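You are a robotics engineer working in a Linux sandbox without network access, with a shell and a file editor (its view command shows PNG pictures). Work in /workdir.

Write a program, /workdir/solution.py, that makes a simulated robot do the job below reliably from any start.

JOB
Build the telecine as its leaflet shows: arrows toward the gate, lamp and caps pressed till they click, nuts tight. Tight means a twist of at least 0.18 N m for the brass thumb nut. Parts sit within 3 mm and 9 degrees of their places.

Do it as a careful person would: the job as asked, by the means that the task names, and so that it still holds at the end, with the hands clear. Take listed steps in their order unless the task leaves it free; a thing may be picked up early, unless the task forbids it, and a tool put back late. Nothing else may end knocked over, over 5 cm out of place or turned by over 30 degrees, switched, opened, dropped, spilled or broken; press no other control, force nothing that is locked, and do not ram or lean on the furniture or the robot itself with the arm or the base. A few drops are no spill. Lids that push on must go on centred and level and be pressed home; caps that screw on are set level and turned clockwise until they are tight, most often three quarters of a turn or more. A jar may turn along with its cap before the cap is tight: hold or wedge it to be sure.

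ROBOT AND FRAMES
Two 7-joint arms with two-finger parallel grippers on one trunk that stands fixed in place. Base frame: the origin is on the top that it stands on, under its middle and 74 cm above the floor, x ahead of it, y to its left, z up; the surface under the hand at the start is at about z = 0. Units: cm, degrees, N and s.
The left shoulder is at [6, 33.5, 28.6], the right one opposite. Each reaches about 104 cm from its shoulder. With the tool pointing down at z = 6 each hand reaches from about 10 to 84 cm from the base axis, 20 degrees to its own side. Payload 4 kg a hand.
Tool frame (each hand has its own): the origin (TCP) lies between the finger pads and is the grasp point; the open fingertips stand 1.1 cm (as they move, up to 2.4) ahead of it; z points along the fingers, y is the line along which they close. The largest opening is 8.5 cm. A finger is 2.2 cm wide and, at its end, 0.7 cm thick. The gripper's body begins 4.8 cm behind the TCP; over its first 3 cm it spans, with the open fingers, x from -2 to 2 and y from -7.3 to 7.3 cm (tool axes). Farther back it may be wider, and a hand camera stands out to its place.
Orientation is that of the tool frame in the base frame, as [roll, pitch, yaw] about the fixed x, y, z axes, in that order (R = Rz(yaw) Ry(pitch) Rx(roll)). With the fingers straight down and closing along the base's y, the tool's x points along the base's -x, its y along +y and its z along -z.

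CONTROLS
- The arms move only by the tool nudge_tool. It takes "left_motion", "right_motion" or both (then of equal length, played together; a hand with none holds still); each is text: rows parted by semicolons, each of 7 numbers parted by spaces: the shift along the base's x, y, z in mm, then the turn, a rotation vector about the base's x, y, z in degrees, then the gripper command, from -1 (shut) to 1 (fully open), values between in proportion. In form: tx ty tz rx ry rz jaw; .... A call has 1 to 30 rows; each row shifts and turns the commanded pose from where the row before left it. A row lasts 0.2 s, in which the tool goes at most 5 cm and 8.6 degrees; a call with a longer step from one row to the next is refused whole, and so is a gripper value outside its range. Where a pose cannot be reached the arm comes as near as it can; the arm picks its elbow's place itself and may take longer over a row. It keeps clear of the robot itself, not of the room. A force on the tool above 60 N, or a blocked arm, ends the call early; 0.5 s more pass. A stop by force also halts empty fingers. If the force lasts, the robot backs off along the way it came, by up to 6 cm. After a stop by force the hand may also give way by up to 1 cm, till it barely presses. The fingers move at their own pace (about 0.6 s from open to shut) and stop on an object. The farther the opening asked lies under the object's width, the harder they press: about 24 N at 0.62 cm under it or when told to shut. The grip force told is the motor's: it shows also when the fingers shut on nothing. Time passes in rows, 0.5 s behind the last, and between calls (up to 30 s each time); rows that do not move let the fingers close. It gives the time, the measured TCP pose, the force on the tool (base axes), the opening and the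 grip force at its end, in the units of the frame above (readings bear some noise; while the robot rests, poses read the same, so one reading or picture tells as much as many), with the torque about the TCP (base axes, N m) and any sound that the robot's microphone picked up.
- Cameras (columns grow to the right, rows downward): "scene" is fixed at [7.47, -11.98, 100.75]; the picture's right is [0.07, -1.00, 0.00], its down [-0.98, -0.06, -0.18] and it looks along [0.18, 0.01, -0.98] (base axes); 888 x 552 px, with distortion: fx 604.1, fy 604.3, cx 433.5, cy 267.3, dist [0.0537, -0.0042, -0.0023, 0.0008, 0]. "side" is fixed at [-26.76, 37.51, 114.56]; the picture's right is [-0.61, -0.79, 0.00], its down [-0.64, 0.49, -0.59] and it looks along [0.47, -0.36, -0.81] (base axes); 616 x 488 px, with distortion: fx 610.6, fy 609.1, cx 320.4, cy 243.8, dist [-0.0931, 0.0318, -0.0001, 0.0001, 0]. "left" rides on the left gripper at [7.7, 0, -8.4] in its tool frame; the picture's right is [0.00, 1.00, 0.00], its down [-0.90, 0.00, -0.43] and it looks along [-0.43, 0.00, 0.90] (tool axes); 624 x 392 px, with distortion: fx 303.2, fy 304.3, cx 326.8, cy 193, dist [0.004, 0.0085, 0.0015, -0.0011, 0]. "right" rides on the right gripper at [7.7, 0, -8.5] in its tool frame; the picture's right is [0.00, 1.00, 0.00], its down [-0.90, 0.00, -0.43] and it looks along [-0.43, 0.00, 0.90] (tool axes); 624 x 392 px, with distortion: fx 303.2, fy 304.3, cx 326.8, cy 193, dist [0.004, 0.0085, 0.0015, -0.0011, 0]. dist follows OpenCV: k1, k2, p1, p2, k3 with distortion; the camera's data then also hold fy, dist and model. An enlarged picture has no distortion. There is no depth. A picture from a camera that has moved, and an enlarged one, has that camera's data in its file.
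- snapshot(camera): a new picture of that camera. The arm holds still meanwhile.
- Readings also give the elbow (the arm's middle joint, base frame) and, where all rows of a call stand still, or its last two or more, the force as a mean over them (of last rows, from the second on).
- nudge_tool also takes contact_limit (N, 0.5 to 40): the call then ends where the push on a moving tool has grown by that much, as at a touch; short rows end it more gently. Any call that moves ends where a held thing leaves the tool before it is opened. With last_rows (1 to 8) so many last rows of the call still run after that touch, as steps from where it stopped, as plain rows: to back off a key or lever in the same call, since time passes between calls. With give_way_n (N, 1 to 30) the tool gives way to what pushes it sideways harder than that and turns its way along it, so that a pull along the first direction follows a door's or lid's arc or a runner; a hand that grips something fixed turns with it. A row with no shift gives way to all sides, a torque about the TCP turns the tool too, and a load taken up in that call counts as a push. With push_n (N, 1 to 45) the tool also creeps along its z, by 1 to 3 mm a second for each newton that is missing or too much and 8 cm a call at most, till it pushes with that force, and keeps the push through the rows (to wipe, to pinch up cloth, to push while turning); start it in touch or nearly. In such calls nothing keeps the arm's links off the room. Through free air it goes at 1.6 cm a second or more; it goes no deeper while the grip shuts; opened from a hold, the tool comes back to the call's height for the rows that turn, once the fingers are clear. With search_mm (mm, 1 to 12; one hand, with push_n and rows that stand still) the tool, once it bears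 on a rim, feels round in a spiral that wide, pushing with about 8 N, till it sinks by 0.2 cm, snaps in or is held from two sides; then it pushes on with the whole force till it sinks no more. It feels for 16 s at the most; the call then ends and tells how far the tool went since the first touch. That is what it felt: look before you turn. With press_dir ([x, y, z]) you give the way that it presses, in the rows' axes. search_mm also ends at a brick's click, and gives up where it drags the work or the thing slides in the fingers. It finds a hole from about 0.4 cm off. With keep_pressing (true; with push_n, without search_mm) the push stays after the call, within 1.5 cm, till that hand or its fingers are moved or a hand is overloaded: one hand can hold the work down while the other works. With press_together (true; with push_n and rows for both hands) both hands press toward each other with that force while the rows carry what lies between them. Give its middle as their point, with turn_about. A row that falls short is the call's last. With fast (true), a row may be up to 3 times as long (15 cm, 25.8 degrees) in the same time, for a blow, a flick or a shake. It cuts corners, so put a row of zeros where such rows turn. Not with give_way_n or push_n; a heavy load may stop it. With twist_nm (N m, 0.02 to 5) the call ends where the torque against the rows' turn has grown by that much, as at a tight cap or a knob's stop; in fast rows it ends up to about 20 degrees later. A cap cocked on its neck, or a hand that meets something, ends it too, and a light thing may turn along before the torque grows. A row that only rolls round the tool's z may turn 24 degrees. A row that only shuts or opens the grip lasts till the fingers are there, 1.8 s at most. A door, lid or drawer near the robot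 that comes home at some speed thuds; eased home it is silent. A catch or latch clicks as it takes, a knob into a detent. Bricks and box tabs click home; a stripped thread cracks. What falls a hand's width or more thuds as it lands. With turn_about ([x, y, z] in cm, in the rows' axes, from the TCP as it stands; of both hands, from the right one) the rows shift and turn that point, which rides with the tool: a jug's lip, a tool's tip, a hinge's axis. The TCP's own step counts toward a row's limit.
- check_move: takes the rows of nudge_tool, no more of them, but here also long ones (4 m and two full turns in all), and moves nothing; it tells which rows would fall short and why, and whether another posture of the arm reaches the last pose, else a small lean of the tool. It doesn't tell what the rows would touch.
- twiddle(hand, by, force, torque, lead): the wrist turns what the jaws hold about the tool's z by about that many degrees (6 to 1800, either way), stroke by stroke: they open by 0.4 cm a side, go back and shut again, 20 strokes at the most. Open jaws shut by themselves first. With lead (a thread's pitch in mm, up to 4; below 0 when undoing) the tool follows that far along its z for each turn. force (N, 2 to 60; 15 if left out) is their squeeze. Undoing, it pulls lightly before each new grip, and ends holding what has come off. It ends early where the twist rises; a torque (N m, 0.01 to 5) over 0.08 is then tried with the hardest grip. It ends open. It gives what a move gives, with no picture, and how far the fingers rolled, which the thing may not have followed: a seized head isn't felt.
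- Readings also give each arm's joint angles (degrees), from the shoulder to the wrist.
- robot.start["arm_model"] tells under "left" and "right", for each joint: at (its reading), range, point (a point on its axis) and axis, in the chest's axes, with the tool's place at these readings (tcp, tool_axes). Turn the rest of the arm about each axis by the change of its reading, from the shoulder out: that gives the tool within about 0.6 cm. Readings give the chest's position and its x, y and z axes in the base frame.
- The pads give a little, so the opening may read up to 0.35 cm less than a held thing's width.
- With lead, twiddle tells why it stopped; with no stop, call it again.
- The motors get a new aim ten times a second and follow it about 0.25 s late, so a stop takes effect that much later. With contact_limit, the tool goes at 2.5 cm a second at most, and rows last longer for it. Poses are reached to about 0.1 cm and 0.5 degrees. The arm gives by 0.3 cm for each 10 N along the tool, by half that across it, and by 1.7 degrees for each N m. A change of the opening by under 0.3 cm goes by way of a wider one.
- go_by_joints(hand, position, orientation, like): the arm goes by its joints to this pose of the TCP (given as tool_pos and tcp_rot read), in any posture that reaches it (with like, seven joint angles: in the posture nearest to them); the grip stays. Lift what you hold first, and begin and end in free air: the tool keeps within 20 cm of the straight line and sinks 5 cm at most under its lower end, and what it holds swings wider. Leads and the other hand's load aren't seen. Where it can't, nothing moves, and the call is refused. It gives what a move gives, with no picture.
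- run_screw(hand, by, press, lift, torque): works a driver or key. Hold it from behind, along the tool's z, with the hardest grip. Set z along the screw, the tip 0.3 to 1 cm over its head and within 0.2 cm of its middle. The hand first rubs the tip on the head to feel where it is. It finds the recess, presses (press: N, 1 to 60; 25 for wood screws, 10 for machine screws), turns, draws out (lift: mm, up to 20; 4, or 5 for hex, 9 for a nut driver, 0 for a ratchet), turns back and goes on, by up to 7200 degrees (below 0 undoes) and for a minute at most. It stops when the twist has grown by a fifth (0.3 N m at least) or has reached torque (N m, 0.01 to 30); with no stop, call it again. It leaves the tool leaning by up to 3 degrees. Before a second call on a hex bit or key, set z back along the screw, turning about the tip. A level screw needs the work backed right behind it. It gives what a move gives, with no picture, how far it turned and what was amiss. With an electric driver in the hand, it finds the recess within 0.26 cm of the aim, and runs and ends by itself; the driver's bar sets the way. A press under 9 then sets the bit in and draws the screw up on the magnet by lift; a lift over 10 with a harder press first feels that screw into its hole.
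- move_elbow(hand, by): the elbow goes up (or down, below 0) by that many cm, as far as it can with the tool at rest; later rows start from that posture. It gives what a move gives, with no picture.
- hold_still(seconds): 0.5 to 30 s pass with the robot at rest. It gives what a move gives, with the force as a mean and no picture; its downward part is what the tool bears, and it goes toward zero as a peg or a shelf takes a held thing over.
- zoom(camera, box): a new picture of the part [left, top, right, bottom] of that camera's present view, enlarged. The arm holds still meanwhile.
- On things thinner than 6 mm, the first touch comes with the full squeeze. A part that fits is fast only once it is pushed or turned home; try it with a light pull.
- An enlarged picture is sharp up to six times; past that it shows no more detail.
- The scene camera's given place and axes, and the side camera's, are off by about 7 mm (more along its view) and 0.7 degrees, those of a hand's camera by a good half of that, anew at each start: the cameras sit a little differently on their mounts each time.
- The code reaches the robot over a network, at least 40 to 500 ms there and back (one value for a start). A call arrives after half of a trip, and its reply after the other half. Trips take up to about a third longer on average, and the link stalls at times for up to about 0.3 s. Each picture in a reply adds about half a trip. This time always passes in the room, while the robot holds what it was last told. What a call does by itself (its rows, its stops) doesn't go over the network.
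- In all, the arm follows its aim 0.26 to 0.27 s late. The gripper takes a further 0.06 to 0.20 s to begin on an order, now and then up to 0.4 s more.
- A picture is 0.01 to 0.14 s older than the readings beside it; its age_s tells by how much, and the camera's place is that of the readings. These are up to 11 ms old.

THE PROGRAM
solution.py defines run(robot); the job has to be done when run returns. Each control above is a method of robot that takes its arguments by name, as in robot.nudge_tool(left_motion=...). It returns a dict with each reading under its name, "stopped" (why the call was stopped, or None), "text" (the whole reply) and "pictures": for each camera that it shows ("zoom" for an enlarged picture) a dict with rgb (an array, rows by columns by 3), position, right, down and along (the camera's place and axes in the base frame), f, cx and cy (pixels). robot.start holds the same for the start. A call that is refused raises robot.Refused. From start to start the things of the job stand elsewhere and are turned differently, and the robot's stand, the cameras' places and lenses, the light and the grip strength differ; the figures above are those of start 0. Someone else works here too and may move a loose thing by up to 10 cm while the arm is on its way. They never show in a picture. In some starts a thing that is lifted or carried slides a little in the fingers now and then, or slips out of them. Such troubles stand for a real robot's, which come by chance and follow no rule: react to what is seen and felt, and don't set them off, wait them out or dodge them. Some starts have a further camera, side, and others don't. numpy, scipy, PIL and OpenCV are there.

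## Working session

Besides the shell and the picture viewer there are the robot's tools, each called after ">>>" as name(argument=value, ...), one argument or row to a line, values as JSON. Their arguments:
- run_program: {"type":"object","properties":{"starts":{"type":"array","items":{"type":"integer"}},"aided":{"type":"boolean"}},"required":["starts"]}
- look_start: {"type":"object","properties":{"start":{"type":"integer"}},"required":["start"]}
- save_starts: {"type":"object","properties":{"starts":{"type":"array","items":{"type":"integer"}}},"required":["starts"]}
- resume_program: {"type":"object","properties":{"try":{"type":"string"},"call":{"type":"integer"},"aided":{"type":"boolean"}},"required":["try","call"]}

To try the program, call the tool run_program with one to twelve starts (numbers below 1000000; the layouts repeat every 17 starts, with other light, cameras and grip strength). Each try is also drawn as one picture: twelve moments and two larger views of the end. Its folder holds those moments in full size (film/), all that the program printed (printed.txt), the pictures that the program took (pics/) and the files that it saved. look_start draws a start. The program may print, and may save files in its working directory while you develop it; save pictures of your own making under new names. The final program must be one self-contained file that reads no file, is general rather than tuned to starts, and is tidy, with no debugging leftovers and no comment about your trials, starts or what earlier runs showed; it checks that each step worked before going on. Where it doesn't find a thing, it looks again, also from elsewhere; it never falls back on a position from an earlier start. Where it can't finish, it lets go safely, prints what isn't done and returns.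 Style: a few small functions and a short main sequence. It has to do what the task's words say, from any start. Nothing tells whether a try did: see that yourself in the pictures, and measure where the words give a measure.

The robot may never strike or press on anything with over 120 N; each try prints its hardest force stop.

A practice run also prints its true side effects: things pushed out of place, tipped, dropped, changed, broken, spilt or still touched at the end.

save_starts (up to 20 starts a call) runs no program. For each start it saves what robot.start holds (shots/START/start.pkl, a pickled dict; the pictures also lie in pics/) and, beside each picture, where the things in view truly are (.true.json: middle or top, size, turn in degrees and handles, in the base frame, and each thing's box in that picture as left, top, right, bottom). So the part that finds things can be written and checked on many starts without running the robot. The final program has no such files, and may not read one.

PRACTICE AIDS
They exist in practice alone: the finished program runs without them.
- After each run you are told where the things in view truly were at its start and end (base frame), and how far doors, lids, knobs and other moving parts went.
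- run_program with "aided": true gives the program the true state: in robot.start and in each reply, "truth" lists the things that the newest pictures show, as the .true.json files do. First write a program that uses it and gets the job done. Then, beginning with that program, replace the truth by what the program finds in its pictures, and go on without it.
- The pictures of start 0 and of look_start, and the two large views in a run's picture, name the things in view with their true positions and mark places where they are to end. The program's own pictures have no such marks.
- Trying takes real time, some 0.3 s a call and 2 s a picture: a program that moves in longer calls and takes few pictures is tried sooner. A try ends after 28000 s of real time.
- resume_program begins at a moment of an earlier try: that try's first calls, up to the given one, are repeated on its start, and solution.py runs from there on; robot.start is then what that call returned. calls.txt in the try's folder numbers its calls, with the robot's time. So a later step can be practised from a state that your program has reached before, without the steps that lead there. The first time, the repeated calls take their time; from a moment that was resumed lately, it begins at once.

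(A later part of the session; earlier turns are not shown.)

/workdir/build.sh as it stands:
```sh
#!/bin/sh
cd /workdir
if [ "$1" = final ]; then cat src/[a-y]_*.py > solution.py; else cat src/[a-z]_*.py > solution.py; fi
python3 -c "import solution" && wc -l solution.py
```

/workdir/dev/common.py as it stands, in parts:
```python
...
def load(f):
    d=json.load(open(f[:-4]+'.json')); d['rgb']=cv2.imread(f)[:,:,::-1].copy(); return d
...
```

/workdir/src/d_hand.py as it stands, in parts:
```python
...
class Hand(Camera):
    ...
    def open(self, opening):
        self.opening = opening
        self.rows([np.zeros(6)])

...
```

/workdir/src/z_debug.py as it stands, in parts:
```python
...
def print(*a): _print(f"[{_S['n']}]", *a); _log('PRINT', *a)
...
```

```bash
cd /workdir && cat src/f_work.py
```

```text
# ---------------------------------------------------------------- looking

WORKPLACE = 70.0    # how far from the deck its parts are looked for
DECK_POINTS = np.array(list(product(np.arange(-13.5, 14, 0.5), np.arange(-8, 8.5, 0.5), [DECK[Z] + 1.2])))


def look_around(cell):
    """Snapshots of the table from the scene camera and from ever new places of the hands, with their cameras."""
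    yield cell.scene, cell.scene.snapshot()
    for bearing, hand in product((25, -15, 55, -50, 85), [cell.working, cell.other(cell.working)]):
        try:
            cell.travel(hand, lookout(hand, bearing))
        except Setback:
            continue
        for camera in (hand, cell.scene):
            yield camera, camera.snapshot()


def find_deck(cell):
    for camera, view in look_around(cell):
        for guess in spot_decks(view):
            deck, _, share = fit_deck([camera.zoom(view, guess[:3, 3], 17)], guess, camera_freedom=(0, 0, 1, 0, 0, 0))
            if share > 0.35:
                cell.table.deck = deck
                cell.table.take_in(view)
                return
    raise Setback('the base of the telecine is not to be seen')


def lose_deck(cell):
    cell.deck_views = []
    raise Setback('the deck is not where it was')


def calibrate(cell, hand):
    """Finds how the hand's camera truly sits, and where the deck truly is, from views of the deck; gives these."""
    table, planner, stands, views = cell.table, cell.planner(hand), [], []
    toward = bearing_of(table.deck[:3, 3] - hand.shoulder)
    for along, yaw in ((-7, -90), (7, -45), (-7, 0), (7, 45), (0, 90)):
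        poses = [shift(*moved(table.deck, (along, 0, 20))) @ tool(toward + yaw + more, tilt)
                 for tilt in (0, 30, -30) for more in (0, 20, -20)]
        stands += islice((pose for pose in poses if planner.cost(pose, 8.5) < np.inf), 1)
    if len(stands) < 3:
        hand.usable = False
        raise Setback(f'the {hand.name} hand cannot look at the deck')
    for pose in stands:
        cell.travel(hand, pose)
        views.append(hand.snapshot())
    fits = [fit_deck([view], table.deck, reach) for view in views[:2] for reach in (1.5, 3)]
    fits += [fit_deck([view], guess) for view in views for guess in spot_decks(view)[:1]]
    deck, fix, share = fit_deck(views, max(fits, key=itemgetter(2))[0], 1.6, camera_freedom=(0.5,) * 6)
    if share < 0.3:
        lose_deck(cell)
    table.deck, hand.fix, hand.calibrated = deck, hand.fix @ fix, True
    for view in views:
        view.pose = view.pose @ fix
    return [(hand, pose, view) for pose, view in zip(stands, views)]


def calibrate_scene(cell):
    """Corrects the scene camera by the deck, and maps the table anew with it."""
    scene, table = cell.scene, cell.table
    view = scene.zoom(scene.snapshot(), table.deck[:3, 3], 18)
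    for guess in spot_decks(view)[:1]:
        if near(guess, table.deck, 5, 5) and not scene.calibrated:
            rough = inv(view.pose) @ table.deck @ inv(guess) @ view.pose
            view.pose = view.pose @ rough
            scene.fix = rough @ fit_deck([view], table.deck, freedom=FIXED, camera_freedom=(0.7,) * 6)[1]
            scene.calibrated = True
    table.forget()
    table.take_in(scene.snapshot())


def survey(cell):
    """Finds the deck, calibrates the cameras on it and maps the table."""
    for hand in sorted(cell.hands, key=lambda hand: -hand.side * hand.pose[Y, 3]):
        cell.park(hand)
    find_deck(cell)
    hand = max(cell.hands, key=lambda hand: (hand.usable, -abs(norm(cell.table.deck[:2, 3] - hand.shoulder[:2]) - 40)))
    views = calibrate(cell, hand)
    cell.park(hand)
    calibrate_scene(cell)
    cell.deck_views = views


def follow_deck(cell, view):
    """Measures the deck anew in a hand's picture."""
    deck, _, share = fit_deck([view], cell.table.deck, 0.6)
    if share < 0.15:
        lose_deck(cell)
    cell.table.deck = deck


def hover(cell, hand, pose):
    """Brings a hand over a pose and makes sure that it can come down to it."""
    if not hand.calibrated:
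        calibrate(cell, hand)
    cell.travel(hand, above(pose))
    if not hand.can_reach(pose):
        hand.refused.append(above(pose))
        raise Setback(f'the {hand.name} hand does not reach down there')


def places_on_table(table, kind, views, tried):
    """Where the views, one after the other, show things that may be a part of that kind, the likeliest first."""
    def doubt(thing):
        return 0 if thing.kind else abs(thing.width - 0.2 - min(kind.size[:2])) + abs(np.log(thing.shade / kind.shade))

    def likely(thing):
        return (thing.colour == kind.colour and thing.kind in (None, kind) and near(thing.pose, table.deck, WORKPLACE)
                and (kind.colour != 'plain' or doubt(thing) < 2.35)
                and all(norm(thing.at - place) > 2.5 for place in tried))

    for _, view in views:
        table.take_in(view)
        while things := list(filter(likely, table.things)):
            tried.append(min(things, key=doubt).at)
            yield tried[-1]


def places_on_deck(cell, kind):
    """The roller tops where such a part is due, then the places on the bare deck that have changed the most."""
    table, points, differences = cell.table, moved(cell.table.deck, DECK_POINTS), []
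    for seat in kind.seats:
        if seat[Z] > max(FLOORS) and (kind, seat) not in table.seated:
            yield table.seat_pose(seat)[:3, 3]
    for hand, pose, before in cell.deck_views:
        cell.travel(hand, pose)
        differences.append(difference(before, hand.snapshot(), points))
    change = np.ma.median(np.ma.array(differences), 0).filled(0).clip(0, 0.6)
    change *= table.gaps(np.c_[points, 0 * change], table.solids()) > 0.3
    blur = np.exp(-cdist(points, points, 'sqeuclidean'))
    for _ in range(4):
        place = points[np.argmax(blur @ change)]
        change[norm(points - place, axis=1) < 3] = 0
        yield place


def close_look(cell, kind, place, heading, spread):
    """Fits a part of that kind to a picture from over the place, with the camera toward about that heading."""
    table = cell.table
    try:
        hand, pose = cell.reach(lambda yaw, tilt: above(shift(*place) @ tool(heading + spread * yaw / 360, tilt)), 5)
    except Setback:
        return None
    hover(cell, hand, pose)
    hand.open(5)
    view = hand.snapshot()
    table.clear(place, 5)
    table.take_in(view)
    place = min((thing.at for thing in table.things if thing.colour == kind.colour and norm(thing.at - place) < 3),
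                key=lambda at: norm(at - place), default=place)
    if sampled(view.colours[0], view.pixels(place + np.insert(ring(1), Z, 0, 1))).all():
        return None
    fit = recognise(hand.zoom(view, place, 4.6 if kind in table.dropped else 3.8), kind, place, table.dropped)
    return None if fit and any(near(fit.pose, table.seat_pose(seat), 1.2) for _, seat in table.seated) else fit


def inspect(cell, kind, place):
    """The part of that kind that lies at the place, or None; one that may have fallen gets up to three looks."""
    fits = [close_look(cell, kind, place, 0, 360)]
    heading, sure = bearing_of(cell.working.pose[:3, X]), CLEAR if place[Z] < DECK[Z] else 0.9
    for aside in (60, -120):
        if kind in cell.table.dropped and not any(fit and fit.share > sure for fit in fits):
            fits.append(close_look(cell, kind, place, heading + aside, 60))
    return cell.table.add(kind, best_of(filter(None, fits)).pose) if any(fits) else None


def find_part(cell, kind, views, known=()):
    """A part of that kind on the table, other than at the known places, or else on the deck; None if there is none."""
    places = chain(places_on_table(cell.table, kind, views, list(known)), places_on_deck(cell, kind))
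    return next(filter(None, (inspect(cell, kind, place) for place in places)), None)


def measure(hand, kind, poses, reach, freedom=STANDING):
    """Fits a part that should be at about one of those poses under the hand."""
    return fit_part(hand.zoom(hand.snapshot(), poses[0][:3, 3], 3.4), kind, poses, reach, freedom)


def sits(hand, kind, goal):
    """Tells whether the part under the hand is in its seat, and not beside it or on the rim of its socket."""
    view = hand.zoom(hand.snapshot(), goal[:3, 3], 3.4)
    down, on_rim = (fit_part(view, kind, [shift(z=height) @ goal], 0.5) for height in (0, 0.8))
    return (down.merit > 0 and near(down.pose, goal, 0.45)
            and (kind.round or kind.fastening or on_rim.merit < down.merit + 1))


def check_grip(hand):
    """Measures how far the part has slid down between the fingers."""
    before = hand.pose @ hand.seen
    fit = measure(hand, hand.part.kind, [shift(z=-slide) @ before for slide in (0, 0.3, 0.6, 0.9)], 0, SLIDING)
    if fit.share < FAINT:
        raise Setback(f'the {hand.part.kind.name} has shifted in the fingers')
    if (slide := before[Z, 3] - fit.pose[Z, 3]) > 0.12:
        hand.grip, hand.seen = shift(z=slide) @ hand.grip, inv(hand.pose) @ fit.pose


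# ---------------------------------------------------------------- handling

def pick_up(cell, hand, part, grip):
    kind, width = part.kind, part.kind.extent(grip[:3, Y])
    _, opening = cell.planner(hand, part).approach(part.pose @ grip, width)
    hover(cell, hand, part.pose @ grip)
    hand.open(opening)
    fit = measure(hand, kind, [part.pose], 1)
    if fit.share < FAINT or not near(fit.pose, part.pose, 0.6, 20):
        raise Setback(f'the {kind.name} is not where it was')
    pose = fit.pose @ grip
    if hand.move(pose, contact_limit=6) and not near(hand.pose, pose, 0.6, 5):
        hand.refused.append(above(pose))
        raise Setback(f'the fingers met something on their way to the {kind.name}')
    hand.open(0)
    held = inv(hand.pose) @ fit.pose
    held[Y, 3] = 0
    gripped = (width if kind.round else min(kind.size)) - 0.45 < hand.width < width + 0.45
    if not gripped or part.at[Z] > DECK[Z] and hand.move(shift(z=1) @ hand.pose, contact_limit=10):
        hand.open(opening)
        raise Setback(f'the fingers missed the {kind.name}')
    hand.part, hand.grip = part, inv(held)
    hand.seen = inv(hand.pose) @ measure(hand, kind, [hand.held_pose()], 0.3).pose
    cell.table.things.remove(part)
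    hand.move(above(hand.aim))


def lift(hand):
    hand.move(shift(z=np.clip(HOVER - hand.pose[Z, 3], 0, 4 if hand.part else 2.5)) @ hand.pose)
    hand.move(above(hand.aim))


def let_go(hand):
    hand.part = None
    hand.open(hand.width + 0.8)
    lift(hand)


def bring(cell, hand, goals):
    """Carries the held part over the handiest of those poses; gives its index."""
    cost, index = cell.planner(hand).best([goal @ hand.grip for goal in goals], round(hand.width + 0.8, 1))
    if cost == np.inf:
        raise Setback(f'the {hand.name} hand cannot set the {hand.part.kind.name} down as it holds it')
    hover(cell, hand, goals[index] @ hand.grip)
    return index


def put_down(cell, hand, goals):
    kind, goal = hand.part.kind, goals[bring(cell, hand, goals)]
    hand.move(shift(z=0.6) @ goal @ hand.grip, contact_limit=4)
    hand.push(3, 1.2)
    let_go(hand)
    cell.table.add(kind, goal)


def push_in(hand, seat):
    """Pushes the held part down into its seat, feeling for the way if it sticks; tells whether it got there."""
    proud = {'screw': 0.85, 'click': 0.45}.get(hand.part.kind.fastening, 0.3)

    def to_go():
        return hand.held_pose()[Z, 3] - seat[Z]

    hand.clicked = False
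    hand.push(7, to_go())
    if to_go() > proud:
        hand.push(8, 0, search_mm=3)
        hand.push(7, to_go())
    if to_go() > proud:
        hand.wiggle(7)
    return to_go() < proud


def insert(cell, hand, seat):
    """Sets the held part on its post or in its socket, lets go of it and checks that it sits there."""
    table, kind = cell.table, hand.part.kind
    index = bring(cell, hand, table.seat_poses(kind, seat))
    follow_deck(cell, hand.snapshot())
    goal = table.seat_poses(kind, seat)[index]
    for height in (1.2, 0.5):
        check_grip(hand)
        if hand.move(shift(z=kind.depth + height) @ goal @ hand.grip, contact_limit=5):
            raise Setback(f'the {kind.name} met something on its way to its seat')
    hand.settle(shift(z=kind.depth + 0.2) @ goal @ hand.grip)
    if not push_in(hand, seat):
        raise Setback(f'the {kind.name} does not go home')
    let_go(hand)
    if not sits(hand, kind, goal):
        hand.lost = kind
        raise Setback(f'the {kind.name} does not sit in its seat')


def deliver(cell, kind, seat):
    """Fetches a part to its seat, setting it down on the way where it has to be turned or gripped anew."""
    for _ in range(6):
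        part = find_part(cell, kind, look_around(cell))
        if part is None:
            raise Setback(f'no {kind.name} is to be seen')
        if any(near(part.pose, goal, 0.5, 9) and sits(cell.working, kind, goal)
               for goal in cell.table.seat_poses(kind, seat)):
            return cell.table.things.remove(part)
        hand, grip, stopover = cell.plan(part, seat)
        pick_up(cell, hand, part, grip)
        if stopover is None:
            return insert(cell, hand, seat)
        put_down(cell, hand, kind.resting(stopover[:3, 3], stopover, yaws=(0, 10, -10)))
    raise Setback(f'found no good grip on the {kind.name}')


def press_home(cell, kind, seat):
    """Presses on a seated part with the shut fingertips; tells whether it has clicked."""
    clicked = cell.working.clicked
    top = cell.table.seat_pose(seat)[:3, 3] + (0, 0, kind.size[Z] / 2 + 0.8)
    hand, pose = cell.reach(lambda yaw, tilt: shift(*top) @ tool(yaw, tilt) @ shift(np.sign(tilt), 0, -fingertip(0)), 0)
    hover(cell, hand, pose)
    hand.open(0)
    hand.clicked = clicked
    hand.move(pose, contact_limit=5)
    for newtons in (15, 35):
        hand.push(newtons, 1)
        if hand.clicked:
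            break
    hand.move(above(hand.pose))
    hand.open(5)
    return hand.clicked


def tighten(cell, kind, seat):
    """Turns a nut down its thread; tells whether the twist has got well over what is asked."""
    width = kind.size[X]
    for height, torque in ((0.5, 0.25), (0.25, 0.25), (0.1, 0.25), (0.05, 0.25), (0.05, 0.21)):
        tip = cell.table.seat_pose(seat)[:3, 3] + (0, 0, height + kind.tip - kind.size[Z] / 2)
        hand, pose = cell.reach(lambda yaw, _: shift(*tip) @ tool(yaw) @ shift(z=-fingertip(width)), width + PLAY, seat)
        hover(cell, hand, pose)
        hand.open(width + PLAY)
        if hand.move(shift(z=0.3) @ pose, contact_limit=5):
            break
        hand.settle(pose)
        tight = hand.twiddle(1440, torque)
        hand.move(above(hand.pose))
        if tight:
            return True
    return False


# ---------------------------------------------------------------- the job

def get_ready(cell):
    """Clears up after a setback: lifts the hand, puts down what it holds and looks for what has been lost."""
    table, hand = cell.table, cell.working
    if hand.pose[Z, 3] < HOVER - 1 or hand.lost:
        lift(hand)
    if not cell.deck_views:
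        survey(cell)
    if hand.part:
        kind, held = hand.part.kind, hand.held_pose()
        rest = max([TOP, BOTTOM, *kind.fallen()], key=lambda rest: rest[Z, :3] @ held[Z, :3])
        table.dropped.add(kind)
        put_down(cell, hand, [goal for place in table.free_places(cell.hands) for goal in kind.resting(place, rest)])
    if hand.lost:
        kind, hand.lost = hand.lost, None
        table.dropped.add(kind)
        hand.open(8.5)
        views = chain([(hand, hand.snapshot())], islice(look_around(cell), 3))
        find_part(cell, kind, views, [thing.at for thing in table.things if thing.colour == kind.colour])


def install(cell, kind, seat):
    """Gets one part seated and fastened."""
    if (kind, seat) not in cell.table.seated:
        deliver(cell, kind, seat)
        cell.table.seated.append((kind, seat))
    if kind.fastening and not {'screw': tighten, 'click': press_home}[kind.fastening](cell, kind, seat):
        cell.table.seated.pop()
        cell.working.lost = kind
        raise Setback(f'the {kind.name} is not fast')


def persist(cell, step, tries):
    """Does a step, and tries it again after a setback; tells whether it has worked."""
    while tries > 0:
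        try:
            get_ready(cell)
            step()
            return True
        except (Setback, cell.robot.Refused) as setback:
            print(f'Setback: {setback}.')
            tries -= 0.4 if cell.working.lost else 1
    return False


def run(robot):
    cell = Cell(robot)
    to_do = [(kind, seat) for kind in LEAFLET for seat in kind.seats]
    while to_do and persist(cell, lambda: install(cell, *to_do[0]), 8):
        to_do.pop(0)
    persist(cell, lambda: cell.park(cell.working), 3)
    print(f'Not fitted: {", ".join(kind.name for kind, _ in to_do)}.' if to_do else 'The telecine is built.')
```

```bash
cd /workdir && cat src/d_hand.py; cat dev/x_probe2.py
```

```text
# ---------------------------------------------------------------- the robot

UPPER_ARM, FOREARM, WRIST = 42.08, 31.43, 30.95
JOINT_LIMITS = np.array([170, 120, 170, 143.5, 170, 112, 168])
TRUNK = np.r_[np.linspace((-0.5, 0, 10, 2.5), (-16, 0, 70, 2.5), 16), [(0, 0, 2, 6.3), (-13, 0, 80, 13)],
              [(x, y, 9.5, 1.8) for x in range(-8, 7, 2) for y in (-1.5, 1.5)]]     # as balls: x, y, z, radius


def tool(yaw, tilt=0):
    """Fingers down with the camera toward yaw, then tilted so that the camera comes over them."""
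    return turn(Z, yaw) @ turn(X, 180) @ turn(Y, tilt)


def fingertip(opening):
    """How far the fingertips stand ahead of the TCP."""
    return np.sqrt(5.7 ** 2 - (opening / 2 - 0.6) ** 2) - 3.3


@cache
def gripper(opening):
    """Balls (x, y, z and radius in the tool frame) that fill the hand."""
    half, tip = opening / 2, fingertip(opening)
    side = [(x * (1.1 - r), half + r, tip - back, r) for x in (-1, 0, 1)
            for back, r in ((0.38, 0.38), (1.1, 0.42), (2, 0.6), (3, 0.68))]
    side += [(0, half + 1.55, tip - 4.7, 1.5), (0, half / 2 + 3.1, -4.6, 1.8), (0, 4.5, -7, 2), (0, 1.5, -7, 2.3),
             (5, 2.5, -16, 2.8)]
    middle = [(7.8, 0, -10, 2.1), (5, 0, -11.5, 1.6), (0, 0, -11.5, 4), *((0, 0, -z, 4.8) for z in (17, 22, 27))]
    return np.r_[side, np.multiply(side, (1, -1, 1, 1)), middle]


def apart(balls, others):
    """How far each ball is from the others."""
    return (cdist(balls[:, :3], others[:, :3]) - others[:, 3]).min(1) - balls[:, 3]


class Camera:
    """A camera with the correction of its given pose."""

    def __init__(self, robot, name):
        self.robot, self.name, self.fix, self.calibrated = robot, name, np.eye(4), False

    def snapshot(self):
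        return View(self.robot.snapshot(camera=self.name)['pictures'][self.name], self.fix)

    def zoom(self, whole, point, radius):
        """An enlarged picture of a place that the snapshot shows."""
        half = np.minimum(whole.scale(point) * radius * whole.size / whole.size[1], whole.size / 2)
        middle = np.clip(whole.pixels(point), half, whole.size - half)
        box = [round(value) for value in (*middle - half, *middle + half)]
        return View(self.robot.zoom(camera=self.name, box=box)['pictures']['zoom'], self.fix, whole.gain)


class Hand(Camera):
    """One arm with its gripper and camera."""

    def __init__(self, robot, name):
        super().__init__(robot, name)
        self.side = 1 if name == 'left' else -1
        self.shoulder = np.add(robot.start['chest position'], [*robot.start['arm_model'][name]['point'][0][:2], 0])
        self.column = np.r_[[(*self.shoulder[:2], z, 4.8) for z in range(0, 24, 2)], [(*self.shoulder, 7)]]
        self.read(robot.start)
        self.aim = self.pose        # the pose last commanded
        self.opening = 8.5          # the opening last commanded
        self.part = None            # the thing in the fingers
        self.grip = None            # the tool's pose in the frame of that thing
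        self.seen = None            # that thing's pose in the tool's frame as the camera has seen it
        self.lost = None            # the kind of a part that has slipped out and is still to be looked for
        self.clicked = False
        self.usable = True
        self.refused = []           # poses above the work that turned out to be out of reach

    def read(self, reply):
        rotation = Rotation.from_euler('xyz', reply[self.name + '_tcp_rot'], degrees=True)
        self.pose = placed(reply[self.name + '_tool_pos'], rotation.as_matrix())
        self.joints = np.array(reply[self.name + '_joint angles'])
        self.width = reply[self.name + '_grip_width']
        for sound in re.findall('snap|click|pop', str(reply.get('heard'))):
            self.clicked = sound != 'pop'
        return reply

    def posture(self, pose):
        """The joint angles that give the pose with the elbow up, or None."""
        wrist = moved(pose, (0, 0, -WRIST)) - self.shoulder
        if not 24 < norm(wrist) < 72:
            return None
        elbow = np.arccos((wrist @ wrist - UPPER_ARM ** 2 - FOREARM ** 2) / (2 * UPPER_ARM * FOREARM))
        lean = np.arccos(wrist[Z] / norm(wrist)) - np.arcsin(FOREARM * np.sin(elbow) / norm(wrist))
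        swing, lean, elbow = np.degrees([np.arctan2(wrist[Y], wrist[X]), lean, elbow])
        rest = turn(Y, -lean - elbow) @ turn(Z, -swing) @ pose
        sign = 1 if rest[X, Z] > -0.5 * abs(rest[Y, Z]) else -1
        roll, spin = np.degrees(np.arctan2(*sign * np.array([(rest[Y, Z], -rest[Z, Y]), (rest[X, Z], rest[Z, X])])))
        bend = sign * np.degrees(np.arccos(min(rest[Z, Z], 1)))
        joints = np.array([-self.side * swing, lean, 0, elbow, self.side * roll, bend, self.side * spin])
        return joints if np.all(abs(joints) < JOINT_LIMITS) else None

    def frames(self, joints):
        """The poses of the elbow and of the tool at these joint angles."""
        q = joints * [-self.side, 1, self.side, 1, self.side, 1, self.side]
        elbow = shift(*self.shoulder) @ turn(Z, q[0]) @ turn(Y, q[1]) @ shift(z=UPPER_ARM)
        wrist = elbow @ turn(Z, q[2]) @ turn(Y, q[3]) @ shift(z=FOREARM)
        return elbow, wrist @ turn(Z, q[4]) @ turn(Y, q[5]) @ turn(Z, q[6] + 180) @ shift(z=WRIST)

    def body(self, joints, opening):
        """Balls that fill the hand and the arm at these joint angles."""
        elbow, pose = self.frames(joints)
        hand = gripper(round(opening, 1))
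        arm = np.r_[np.linspace(moved(pose, (0, 0, -WRIST)), elbow[:3, 3], 6),
                    np.linspace(elbow[:3, 3], self.shoulder, 8)[1:5]]
        return np.r_[np.c_[moved(pose, hand[:, :3]), hand[:, 3]], np.c_[arm, np.full(len(arm), 5.5)]]

    def motion(self, changes):
        jaw = min(self.opening / 4.25 - 1, 1)
        rows = (' '.join(f'{value:.4f}' for value in (*10 * row[:3], *row[3:], jaw)) for row in changes)
        return {self.name + '_motion': '; '.join(rows)}

    def can_reach(self, pose):
        reply = self.robot.check_move(**self.motion([change_between(self.aim, pose) / 6] * 6))
        return 'fall short' not in reply['text']

    def rows(self, changes, **options):
        reply = self.read(self.robot.nudge_tool(**self.motion(changes), **options))
        if reply['stopped'] or 'push_n' in options:
            self.aim = self.pose
        self.check_hold()
        return reply['stopped']

    def move(self, pose, step=2.5, **options):
        """Goes straight to the pose; tells why it was stopped on the way, if it was."""
        change, self.aim = change_between(self.aim, pose), pose
        count = min(30, int(max(norm(change[:3]) / step, norm(change[3:]) / 8)) + 1)
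        return self.rows([change / count] * count, **options)

    def settle(self, pose):
        """Comes down on a pose again and again till it is met closely."""
        for _ in range(6):
            self.move(pose)
            if norm(self.pose[:2, 3] - pose[:2, 3]) < 0.05:
                return
            self.move(shift(z=0.15) @ pose)

    def swing(self, pose):
        """Goes to the pose by the joints."""
        joints = self.posture(pose)
        angles = Rotation.from_matrix(pose[:3, :3]).as_euler('xyz', degrees=True)
        reply = self.read(self.robot.go_by_joints(hand=self.name, position=pose[:3, 3].tolist(),
                                                  orientation=angles.tolist(), like=joints.tolist()))
        self.aim = self.pose if reply['stopped'] else pose
        self.check_hold()
        if not near(self.pose, pose, 1, 3):
            raise Setback(f'the {self.name} arm did not arrive')

    def open(self, opening):
        self.opening = opening
        self.rows([np.zeros(6)])

    def push(self, newtons, cm, **options):
        """Creeps down with that force for as long as that distance takes."""
        self.rows([np.zeros(6)] * min(30, 4 + int(6 * cm)), push_n=newtons, press_dir=[0, 0, -1], **options)

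    def wiggle(self, newtons):
        """Turns the held part to and fro about its axis while pushing it down."""
        self.rows([np.eye(6)[5] * step for step in [1.5] * 7 + [-1.5] * 14 + [1.5] * 7], push_n=newtons,
                  press_dir=[0, 0, -1], turn_about=(self.held_pose() - self.pose)[:3, 3].tolist())

    def twiddle(self, degrees, torque):
        """Screws down what is between the fingers; tells whether the twist has reached that torque."""
        reply = self.read(self.robot.twiddle(hand=self.name, by=degrees, lead=1, torque=torque))
        self.aim, self.opening = self.pose, self.width
        return 'torque asked' in reply['text']

    def check_hold(self):
        if self.part and self.width < 0.8:
            self.part, self.lost = None, self.part.kind
            raise Setback(f'the {self.lost.name} has slipped out')

    def held_pose(self):
        return self.pose @ inv(self.grip)




import pickle
def run(robot):
    cell = Cell(robot); rng = np.random.default_rng(1); out = []
    for h in cell.hands: cell.park(h)
    for hand, centre, what, home in ((cell.hands[1], (6, -33), 'own', (25, -25, 15)), (cell.hands[0], (6, -33), 'other', (22, -22, 15)), (cell.hands[0], (1, 0), 'trunk', (20, 10, 15))):
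        other = cell.other(hand); cell.park(other)
        hand.swing(shift(*home) @ tool(bearing_of(np.subtract(home, hand.shoulder))))
        hand.open(4)
        obstacle = dict(own=hand.column, other=np.r_[other.column, other.body(other.joints, 8.5)], trunk=TRUNK)[what]
        n = 0
        while n < 260:
            a = rng.uniform(-110, 110); r = rng.uniform(6, 14)
            pose = shift(*centre, rng.choice([3, 3, 3.5, 8, 15])) @ turn(Z, a) @ shift(r) @ tool(rng.uniform(0, 360), rng.choice(TILTS))
            q = hand.posture(pose)
            if q is None: continue
            balls = hand.body(q, 4)[:-5]; g = apart(balls, obstacle)
            if not -1 < g.min() < 3.5 or (balls[:, 2] - balls[:, 3]).min() < 0: continue
            text = robot.check_move(**hand.motion([change_between(hand.aim, pose) / 2] * 2))['text']
            out.append(dict(what=what, pose=pose, q=q, gap=g.min(), ball=g.argmin(), text=text, hand=hand.name)); n += 1
    pickle.dump(out, open('probe.pkl', 'wb'))
```

```bash
cd /workdir && ./build.sh final && cat src/c_room.py && cat > dev/tmp.py <<'E'
import pickle, numpy as np, re, collections
o = pickle.load(open('/workdir/runs/022_start13/probe.pkl','rb'))
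c = collections.Counter((x['what'], re.sub(r'[-\d.]+','#',x['text'])[:260]) for x in o)
for k,v in sorted(c.items()): print(v,k)
E
python3 dev/tmp.py
```

```text
1441 solution.py
# ---------------------------------------------------------------- what is on the table

TALLEST = 38.0      # the height allowed for anything on or beside the table
CELL = 0.5
GRID = np.stack(np.meshgrid(np.arange(-40, 100, CELL), np.arange(-130, 130, CELL), [0]), -1)[:, :, 0]


class Table:
    """What the pictures have shown so far: the deck, the loose things and where the table is bare."""

    def __init__(self):
        self.deck = None
        self.seated = []        # the kinds and seats of the parts that are on the deck
        self.dropped = set()    # the kinds of which a part may have fallen over
        self.forget()

    def forget(self):
        self.things = []
        self.bare = np.zeros(GRID.shape[:2], bool)
        self.room = np.full(GRID.shape[:2], -50.0)      # distance from anything large or unseen

    def deck_mask(self, view):
        mask = np.zeros(view.rgb.shape[:2], np.uint8)
        if self.deck is not None:
            corners = [(*corner, z) for grown, z in ((0.6, 0), (0.6, DECK[Z]), (-2.5, 8))
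                       for corner in rectangle(DECK[X] + grown, DECK[Y] + grown)]
            between = np.concatenate([np.linspace(a, b, 8) for a, b in product(corners, corners)])
            cv2.fillConvexPoly(mask, cv2.convexHull(np.int32(view.pixels(moved(self.deck, between)).round())), 1)
        return mask > 0

    def take_in(self, view):
        """Adds what a picture shows and drops the things in whose place it shows bare table."""
        table, masks, value = view.colours
        deck = self.deck_mask(view)
        seen = [thing for colour, mask in masks.items()
                for thing in patches(view, colour, mask & ~deck, table | deck, value, 1.4) if thing.bare > 0.65]
        seen = [thing for thing in seen if thing.colour != 'plain' or not any(
            norm(thing.at - other.at) < other.length / 2 for other in seen if other.colour != 'plain')]
        wide_open = ndimage.binary_erosion(table, iterations=2)
        for thing in list(self.things):
            again = [new for new in seen if new.colour == thing.colour and norm(new.at[:2] - thing.at[:2]) < 2.2]
            if sampled(wide_open, view.pixels(thing.at[None])) or (again and not thing.kind):
                self.things.remove(thing)
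            elif again:
                seen.remove(again[0])
        self.things += seen
        points = GRID.reshape(-1, 3)
        pixels = view.pixels(points)
        shown = view.shows(pixels) & (view.scale(points) > 3)
        self.bare |= (shown & sampled(ndimage.binary_dilation(wide_open) | deck, pixels)).reshape(self.bare.shape)
        large = ndimage.distance_transform_edt(~self.bare, CELL) > 4
        self.room = ndimage.distance_transform_edt(~large, CELL) - ndimage.distance_transform_edt(large, CELL) - 4

    def clear(self, place, radius, colour=None):
        """Forgets the things around a place, or only those of one colour."""
        self.things = [thing for thing in self.things
                       if norm(thing.at - place) > radius or colour not in (None, thing.colour)]

    def add(self, kind, pose):
        """Notes a part whose pose is known, in place of what was seen there."""
        self.clear(pose[:3, 3], 2, kind.colour)
        self.things.append(Thing(kind.colour, pose, *sorted(kind.size[:2]), kind=kind))
        return self.things[-1]

    def room_at(self, points):
        return sampled(self.room, (points - GRID[0, 0])[..., :2] / CELL)

    def seat_pose(self, seat):
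        return self.deck @ shift(*seat[:3]) @ turn(Z, seat[3])

    def seat_poses(self, kind, seat):
        """All the poses in which a part of that kind fits the seat."""
        return [self.seat_pose(seat) @ turn(Z, yaw) for yaw in range(0, 360, kind.symmetry)]

    def free_places(self, hands, without=None):
        """A few places with bare table around them, near the deck and handy for an arm."""
        points = GRID[::3, ::3].reshape(-1, 3)
        room = np.minimum(self.room_at(points) - 3, self.gaps(np.c_[points, 0 * points[:, Z]], self.solids(without)))
        reach = abs(cdist(points[:, :2], [hand.shoulder[:2] for hand in hands]) - 45)
        merit = (np.minimum(room, 8) - 0.1 * norm(points - self.deck[:3, 3], axis=1)
                 - (reach.min(1) - 16).clip(0) - (reach.max(1) - 18).clip(0, 2))
        for _ in range(4):
            place = points[merit.argmax()]
            merit[(norm(points - place, axis=1) < 12) | (room < 4)] = -np.inf
            yield place

    def solids(self, without=None):
        """All that stands on the table but one thing or seat, as boxes with rounded corners."""
        def solid(pose, size, rounded):
            half = np.divide(size, 2)
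            top = pose[Z, 3] + abs(pose[Z, :3]) @ half
            if abs(pose[Z, Z]) < 0.9:
                return [*pose[:2, 3], 1, 0, 0, 0, norm(np.sort(half)[1:]), top]
            return [*pose[:2, 3], *pose[:2, X], *half[:2] * (not rounded), half[X] * rounded, top]

        boxes = [solid(thing.pose, thing.kind.size, thing.kind.round) if thing.kind else
                 solid(thing.pose, (thing.length, thing.length, min(thing.length, 5)), True)
                 for thing in self.things if thing is not without]
        if self.deck is not None:
            boxes.append(solid(self.deck @ shift(z=DECK[Z] / 2), DECK, False))
            for kind in LEAFLET:
                for seat in kind.seats:
                    pose = self.seat_pose(seat)
                    mouth = pose @ shift(z=kind.depth - kind.size[Z] / 2)
                    if (kind, seat) in self.seated and seat is not without:
                        boxes.append(solid(pose, kind.size, kind.round))
                    elif kind.reversible:
                        boxes.append(solid(mouth, (0.8, 0.8, 0), True))
                    if not kind.round:
                        boxes.append(solid(mouth, (kind.size[X] + 0.8, kind.size[Y] + 0.8, 0), False))
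        return np.reshape(boxes, (-1, 8))

    def gaps(self, balls, solids):
        """How far each ball is from the solids."""
        x, y, cos, sin, half_x, half_y, radius, top = solids.T
        dx, dy = balls[:, :1] - x, balls[:, 1:2] - y
        beside = np.hypot((abs(dx * cos + dy * sin) - half_x).clip(0), (abs(dy * cos - dx * sin) - half_y).clip(0))
        return np.hypot((beside - radius).clip(0), (balls[:, 2:3] - top).clip(0)).min(1, initial=50) - balls[:, 3]

    def headroom(self, balls):
        """How far each ball is from large or unseen things, which are taken to be tall and to recede a little."""
        beside = self.room_at(balls[:, :3]) + (balls[:, Z] - 3).clip(0, 12) / 4
        return np.maximum(beside, balls[:, Z] - TALLEST) - balls[:, 3]


103 ('other', 'every row is in reach')
2 ('other', 'left hand would fall short: row # (row #: the arm would meet the other arm; short by # cm and # degrees; another posture of the arm reaches the last pose)')
2 ('other', 'left hand would fall short: row # (row #: the arm would meet the other arm; short by # cm and # degrees; no clear posture reaches the last pose from here)')
6 ('other', 'left hand would fall short: row # (row #: the arm would meet the other arm; short by # cm and # degrees; no clear posture reaches the last pose from here; it does with the tool turned by [#, #, #] degrees about the base axes)')
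9 ('other', "left hand would fall short: row # (row #: the arm would meet the robot's body; short by # cm and # degrees; another posture of the arm reaches the last pose)")
37 ('other', "left hand would fall short: row # (row #: the arm would meet the robot's body; short by # cm and # degrees; no clear posture reaches the last pose from here)")
60 ('other', "left hand would fall short: row # (row #: the arm would meet the robot's body; short by # cm and # degrees; no clear posture reaches the last pose from here; it does with the tool turned by [#, #, #] degrees about the base axes)")
13 ('other', 'left hand would fall short: row #, # (row #: the arm would meet the other arm; short by # cm and # degrees; another posture of the arm reaches the last pose)')
8 ('other', 'left hand would fall short: row #, # (row #: the arm would meet the other arm; short by # cm and # degrees; no clear posture reaches the last pose from here)')
9 ('other', 'left hand would fall short: row #, # (row #: the arm would meet the other arm; short by # cm and # degrees; no clear posture reaches the last pose from here; it does with the tool turned by [#, #, #] degrees about the base axes)')
6 ('other', "left hand would fall short: row #, # (row #: the arm would meet the robot's body; short by # cm and # degrees; another posture of the arm reaches the last pose)")
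2 ('other', "left hand would fall short: row #, # (row #: the arm would meet the robot's body; short by # cm and # degrees; no clear posture reaches the last pose from here)")
3 ('other', "left hand would fall short: row #, # (row #: the arm would meet the robot's body; short by # cm and # degrees; no clear posture reaches the last pose from here; it does with the tool turned by [#, #, #] degrees about the base axes)")
120 ('own', 'every row is in reach')
1 ('own', 'right hand would fall short: row # (row #: joint # at its end (# is at the shoulder); short by # cm and # degrees; no clear posture reaches the last pose from here)')
11 ('own', "right hand would fall short: row # (row #: the arm would meet the robot's body; short by # cm and # degrees; another posture of the arm reaches the last pose)")
36 ('own', "right hand would fall short: row # (row #: the arm would meet the robot's body; short by # cm and # degrees; no clear posture reaches the last pose from here)")
27 ('own', "right hand would fall short: row # (row #: the arm would meet the robot's body; short by # cm and # degrees; no clear posture reaches the last pose from here; it does with the tool turned by [#, #, #] degrees about the base axes)")
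47 ('own', 'right hand would fall short: row #, # (row #: joint # at its end (# is at the shoulder); short by # cm and # degrees; another posture of the arm reaches the last pose)')
7 ('own', 'right hand would fall short: row #, # (row #: joint # at its end (# is at the shoulder); short by # cm and # degrees; no clear posture reaches the last pose from here)')
10 ('own', 'right hand would fall short: row #, # (row #: joint # at its end (# is at the shoulder); short by # cm and # degrees; no clear posture reaches the last pose from here; it does with the tool turned by [#, #, #] degrees about the base axes)')
1 ('own', "right hand would fall short: row #, # (row #: the arm would meet the robot's body; short by # cm and # degrees; another posture of the arm reaches the last pose)")
205 ('trunk', 'every row is in reach')
3 ('trunk', 'left hand would fall short: row # (row #: the arm would meet the other arm; short by # cm and # degrees; no clear posture reaches the last pose from here; it does with the tool turned by [#, #, #] degrees about the base axes)')
29 ('trunk', "left hand would fall short: row # (row #: the arm would meet the robot's body; short by # cm and # degrees; another posture of the arm reaches the last pose)")
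2 ('trunk', "left hand would fall short: row # (row #: the arm would meet the robot's body; short by # cm and # degrees; no clear posture reaches the last pose from here)")
12 ('trunk', "left hand would fall short: row # (row #: the arm would meet the robot's body; short by # cm and # degrees; no clear posture reaches the last pose from here; it does with the tool turned by [#, #, #] degrees about the base axes)")
6 ('trunk', 'left hand would fall short: row #, # (row #: joint # at its end (# is at the shoulder); short by # cm and # degrees; another posture of the arm reaches the last pose)')
1 ('trunk', 'left hand would fall short: row #, # (row #: joint # at its end (# is at the shoulder); short by # cm and # degrees; no clear posture reaches the last pose from here; it does with the tool turned by [#, #, #] degrees about the base axes)')
2 ('trunk', "left hand would fall short: row #, # (row #: the arm would meet the robot's body; short by # cm and # degrees; another posture of the arm reaches the last pose)")
```

```bash
cd /workdir && cat src/a_models.py
```

```text
"""Builds the telecine: finds its base and parts in pictures and seats the parts in the leaflet's order.

Lengths are in cm and angles in degrees; a pose is a 4 x 4 matrix in the robot's base frame.
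"""
import re
from dataclasses import dataclass, replace
from functools import cache, cached_property
from itertools import chain, combinations, islice, product
from operator import itemgetter
from typing import NamedTuple

import cv2
import numpy as np
from numpy.linalg import inv, norm
from scipy import ndimage
from scipy.optimize import least_squares
from scipy.sparse.csgraph import shortest_path
from scipy.spatial.distance import cdist, squareform
from scipy.spatial.transform import Rotation


class Setback(Exception):
    """A step did not work out."""


# ---------------------------------------------------------------- poses

X, Y, Z = range(3)
UP = np.eye(3)[Z]


def unit(vectors):
    return vectors / (norm(vectors, axis=-1, keepdims=True) + 1e-9)


def shift(x=0.0, y=0.0, z=0.0):
    pose = np.eye(4)
    pose[:3, 3] = x, y, z
    return pose


def turn(axis, degrees):
    return nudged(np.eye(4), np.eye(6)[3 + axis] * degrees)


def placed(position, rotation):
    pose = shift(*position)
    pose[:3, :3] = rotation[:3, :3]
    return pose


def nudged(pose, change):
    """The pose shifted by change[:3] and turned about its origin by the rotation vector change[3:]."""
    return placed(pose[:3, 3] + change[:3], cv2.Rodrigues(np.radians(change[3:]))[0] @ pose[:3, :3])


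def change_between(start, end):
    """What nudged() needs to make the one pose into the other."""
    rotation = Rotation.from_matrix(end[:3, :3] @ start[:3, :3].T)
    return np.r_[end[:3, 3] - start[:3, 3], rotation.as_rotvec(degrees=True)]


def near(one, other, cm, degrees=360):
    change = change_between(one, other)
    return norm(change[:3]) < cm and norm(change[3:]) < degrees


def moved(pose, points):
    return np.asarray(points) @ pose[:3, :3].T + pose[:3, 3]


def bearing_of(vector):
    return np.degrees(np.arctan2(vector[Y], vector[X]))


# ---------------------------------------------------------------- the telecine

def ring(radius):
    angles = np.radians(np.arange(0, 360, 10))
    return radius * np.c_[np.cos(angles), np.sin(angles)]


def rectangle(length, width):
    return np.array([(1, -1), (1, 1), (-1, 1), (-1, -1)]) * [length / 2, width / 2]


def edge(start, end, one_face, other_face, spacing=0.2, sharp=True):
    """Samples of a straight edge: rows of point, direction, the normals of its two faces, sharpness."""
    span = end - start
    count = max(1, round(norm(span) / spacing))
    return [np.r_[start + span * (i + 0.5) / count, unit(span), one_face, other_face, sharp]
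            for i in range(count)]


def body(*levels):
    """The edges of an upright body, given as cross-sections with their heights from the bottom up."""
    rims = [np.c_[corners, np.full(len(corners), z)] for corners, z in levels]
    outward = unit(np.cross(np.roll(rims[0], -1, 0) - rims[0], UP))
    rows = []
    for rim, facing in zip(rims, [-1] + [0] * (len(rims) - 2) + [1]):
        for a, b, side in zip(rim, np.roll(rim, -1, 0), outward):
            rows += edge(a, b, facing * UP if facing else side, side)
    for low, high in zip(rims[::2], rims[1::2]):
        for a, b, side, before in zip(low, high, outward, np.roll(outward, 1, 0)):
            rows += edge(a, b, before, side, sharp=len(low) == 4)
    return rows


def turned(*profile):
    """The edges of a round body, given as the radii and heights at both ends of each stretch of its wall."""
    return body(*((ring(radius), z) for radius, z in profile))


def block(length, width, bottom, top):
    """The edges of a block, which look a little smaller for being rounded."""
    face = rectangle(length - 0.07, width - 0.07)
    return body((face, bottom + 0.03), (face, top - 0.03))


def mark(shapes, distance, *sides, spacing=0.07):
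    """The edges of shapes on those sides of a part, at that distance from its middle."""
    rows = []
    for corners, side in product(shapes, sides):
        points = moved(side, np.c_[corners, np.full(len(corners), distance)])
        for a, b in zip(points, np.roll(points, -1, 0)):
            rows += edge(a, b, side[:3, Z], side[:3, Z], spacing)
    return rows


@dataclass(eq=False)
class Kind:
    """A kind of part. Its frame has the origin in its middle, z up and its arrow along y."""
    name: str
    colour: str
    size: tuple
    edges: list
    seats: list             # x, y, z and yaw of the seated part in the frame of the deck
    depth: float            # from the top of its post or socket down to its seat
    tip: float              # height of the fingertips over its foot
    shade: float = 0.6      # its usual brightness
    symmetry: int = 15      # the least turn after which it fits again
    grips: range = range(0, 360, 15)    # the directions in which the fingers may close on it
    round: bool = True
    reversible: bool = False
    fastening: str = ''

    def __post_init__(self):
        self.edges = np.array(self.edges)

    def extent(self, direction):
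        """Its size along a direction of its own frame."""
        across = norm(direction[:2]) * self.size[X] if self.round else abs(direction[:2]) @ self.size[:2]
        return across + abs(direction[Z]) * self.size[Z]

    def uprightness(self, pose):
        return abs(pose[Z, Z]) if self.reversible else pose[Z, Z]

    def resting(self, place, rest, floor=0.0, yaws=range(0, 360, 15)):
        """Its poses when it rests at that place with that side up."""
        return [placed((*place[:2], floor + self.extent(rest[Z, :3]) / 2), turn(Z, yaw) @ rest) for yaw in yaws]

    def guesses(self, place, rest, floor):
        """The resting poses that look different."""
        period = self.symmetry if abs(rest[Z, Z]) > 0.9 else 180 if self.reversible else 360
        return self.resting(place, rest, floor, range(0, period, 10))

    def fallen(self):
        """The ways it can rest other than upright."""
        sides = self.grips[:1 if self.round else self.symmetry // 90]
        return [turn(X, 90) @ turn(Z, -side) for side in sides] + [BOTTOM] * (not self.reversible)


TOP, BOTTOM = np.eye(4), turn(X, 180)
RIGHT, FRONT, LEFT = (turn(Z, yaw) @ turn(X, 90) for yaw in (90, 180, 270))
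ARROW = mark([[(0, 1.07), (-0.69, -0.4), (0.69, -0.4)]], 1.6, TOP)
FINS = mark([rectangle(3.33, 2.35), rectangle(2.32, 2.35), rectangle(1.96, 2.35)], 1.6, TOP, spacing=0.2)
RAILS = [rectangle(3.2, 0.2) + (0, 0.29), rectangle(1.1, 0.8) - (0, 0.5), rectangle(3.2, 0.2) - (0, 1.3)]
SQUARE = dict(grips=range(0, 360, 90), round=False)
LEAFLET = [
    Kind('steel sprocket', 'plain', (3.0, 3.0, 2.4),
         turned((1.5, -1.2), (1.5, -0.57), (1.5, 0.57), (1.5, 1.2)) + mark([rectangle(0.88, 0.88)], 1.2, TOP, BOTTOM),
         [(-6.3, -1.8, 5.7, 0), (6.3, -1.8, 5.7, 0)], depth=3.6, tip=0.4, shade=0.7, symmetry=90,
         grips=range(15, 360, 30), reversible=True),
    Kind('brass thumb nut', 'brass', (2.5, 2.5, 1.4),
         turned((1.24, -0.3), (1.19, 0.67)) + mark([ring(0.34)], 0.7, TOP, BOTTOM) + mark([ring(0.8)], 0.7, BOTTOM),
         [(-6.3, -1.8, 7.6, 0), (6.3, -1.8, 7.6, 0)], depth=1.2, tip=0.35, fastening='screw'),
    Kind('red film gate', 'red', (1.4, 4.6, 4.0), block(1.35, 4.6, -2, 2) + mark(RAILS, 0.67, RIGHT, LEFT, spacing=0.2),
         [(0, 0, 6.2, 90)], depth=1.6, tip=1.9, symmetry=180, **SQUARE),
    Kind('green lens block', 'green', (2.6, 2.6, 3.2),
         block(2.6, 2.6, -1.6, 1.6) + ARROW + mark([ring(0.88) + (0, 0.2)], 1.3, FRONT),
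         [(0, -4.4, 5.8, 0)], depth=0.8, tip=1.2, symmetry=360, **SQUARE),
    Kind('blue lamp block', 'blue', (3.4, 2.4, 3.2),
         block(3.4, 2.4, -1.6, 1) + ARROW + FINS + mark([rectangle(2.22, 1.32)], 1.2, FRONT),
         [(0, 4.4, 5.8, 180)], depth=0.8, tip=1.2, symmetry=360, fastening='click', **SQUARE),
    Kind('orange cleaning roller', 'orange', (3.8, 3.8, 2.4),
         turned((1.85, -1.15), (1.85, 1.15)) + mark([ring(0.9), ring(0.44)], 1.2, TOP, BOTTOM),
         [(-9.7, 4.2, 5.7, 0), (9.7, 4.2, 5.7, 0)], depth=3.25, tip=0.5, reversible=True),
    Kind('black roller cap', 'plain', (1.7, 1.7, 1.6),
         turned((0.85, -0.8), (0.82, 0.74)) + mark([ring(0.29)], 0.8, BOTTOM),
         [(-9.7, 4.2, 7.8, 0), (9.7, 4.2, 7.8, 0)], depth=0.75, tip=0.4, shade=0.23, fastening='click'),
    Kind('white guide roller', 'plain', (2.4, 2.4, 2.4),
         turned((1.2, -1.2), (1.2, -0.8), (1.2, 0.8), (1.2, 1.2)) + mark([ring(0.34)], 1.2, TOP, BOTTOM),
         [(-11.2, -5.4, 5.7, 0), (11.2, -5.4, 5.7, 0)], depth=2.8, tip=0.25, shade=0.95, reversible=True),
]

DECK = (27.0, 16.5, 4.2)
FLOORS = (0, DECK[Z], 6.9)  # what a part may come to rest on: the table, the deck and a seated roller
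HALF_PATH = np.array([(6.3, 0), (7.6, -0.6), (9.5, -5.8), (11, -6.8), (12.4, -6), (12.2, -4), (8, 2.8),
                      (7.7, 5), (9, 6.4), (13.1, 6.6)])
PATH_CORNERS = np.c_[np.r_[HALF_PATH[::-1] * [-1, 1], HALF_PATH], np.full(20, DECK[Z])]
FILM_PATH = np.concatenate([edge(a, b, UP, UP)[1:-1] for a, b in zip(PATH_CORNERS, PATH_CORNERS[1:])])
ORANGE_DISC = (9.7, 4.2)    # printed on the deck on both sides of its middle
```

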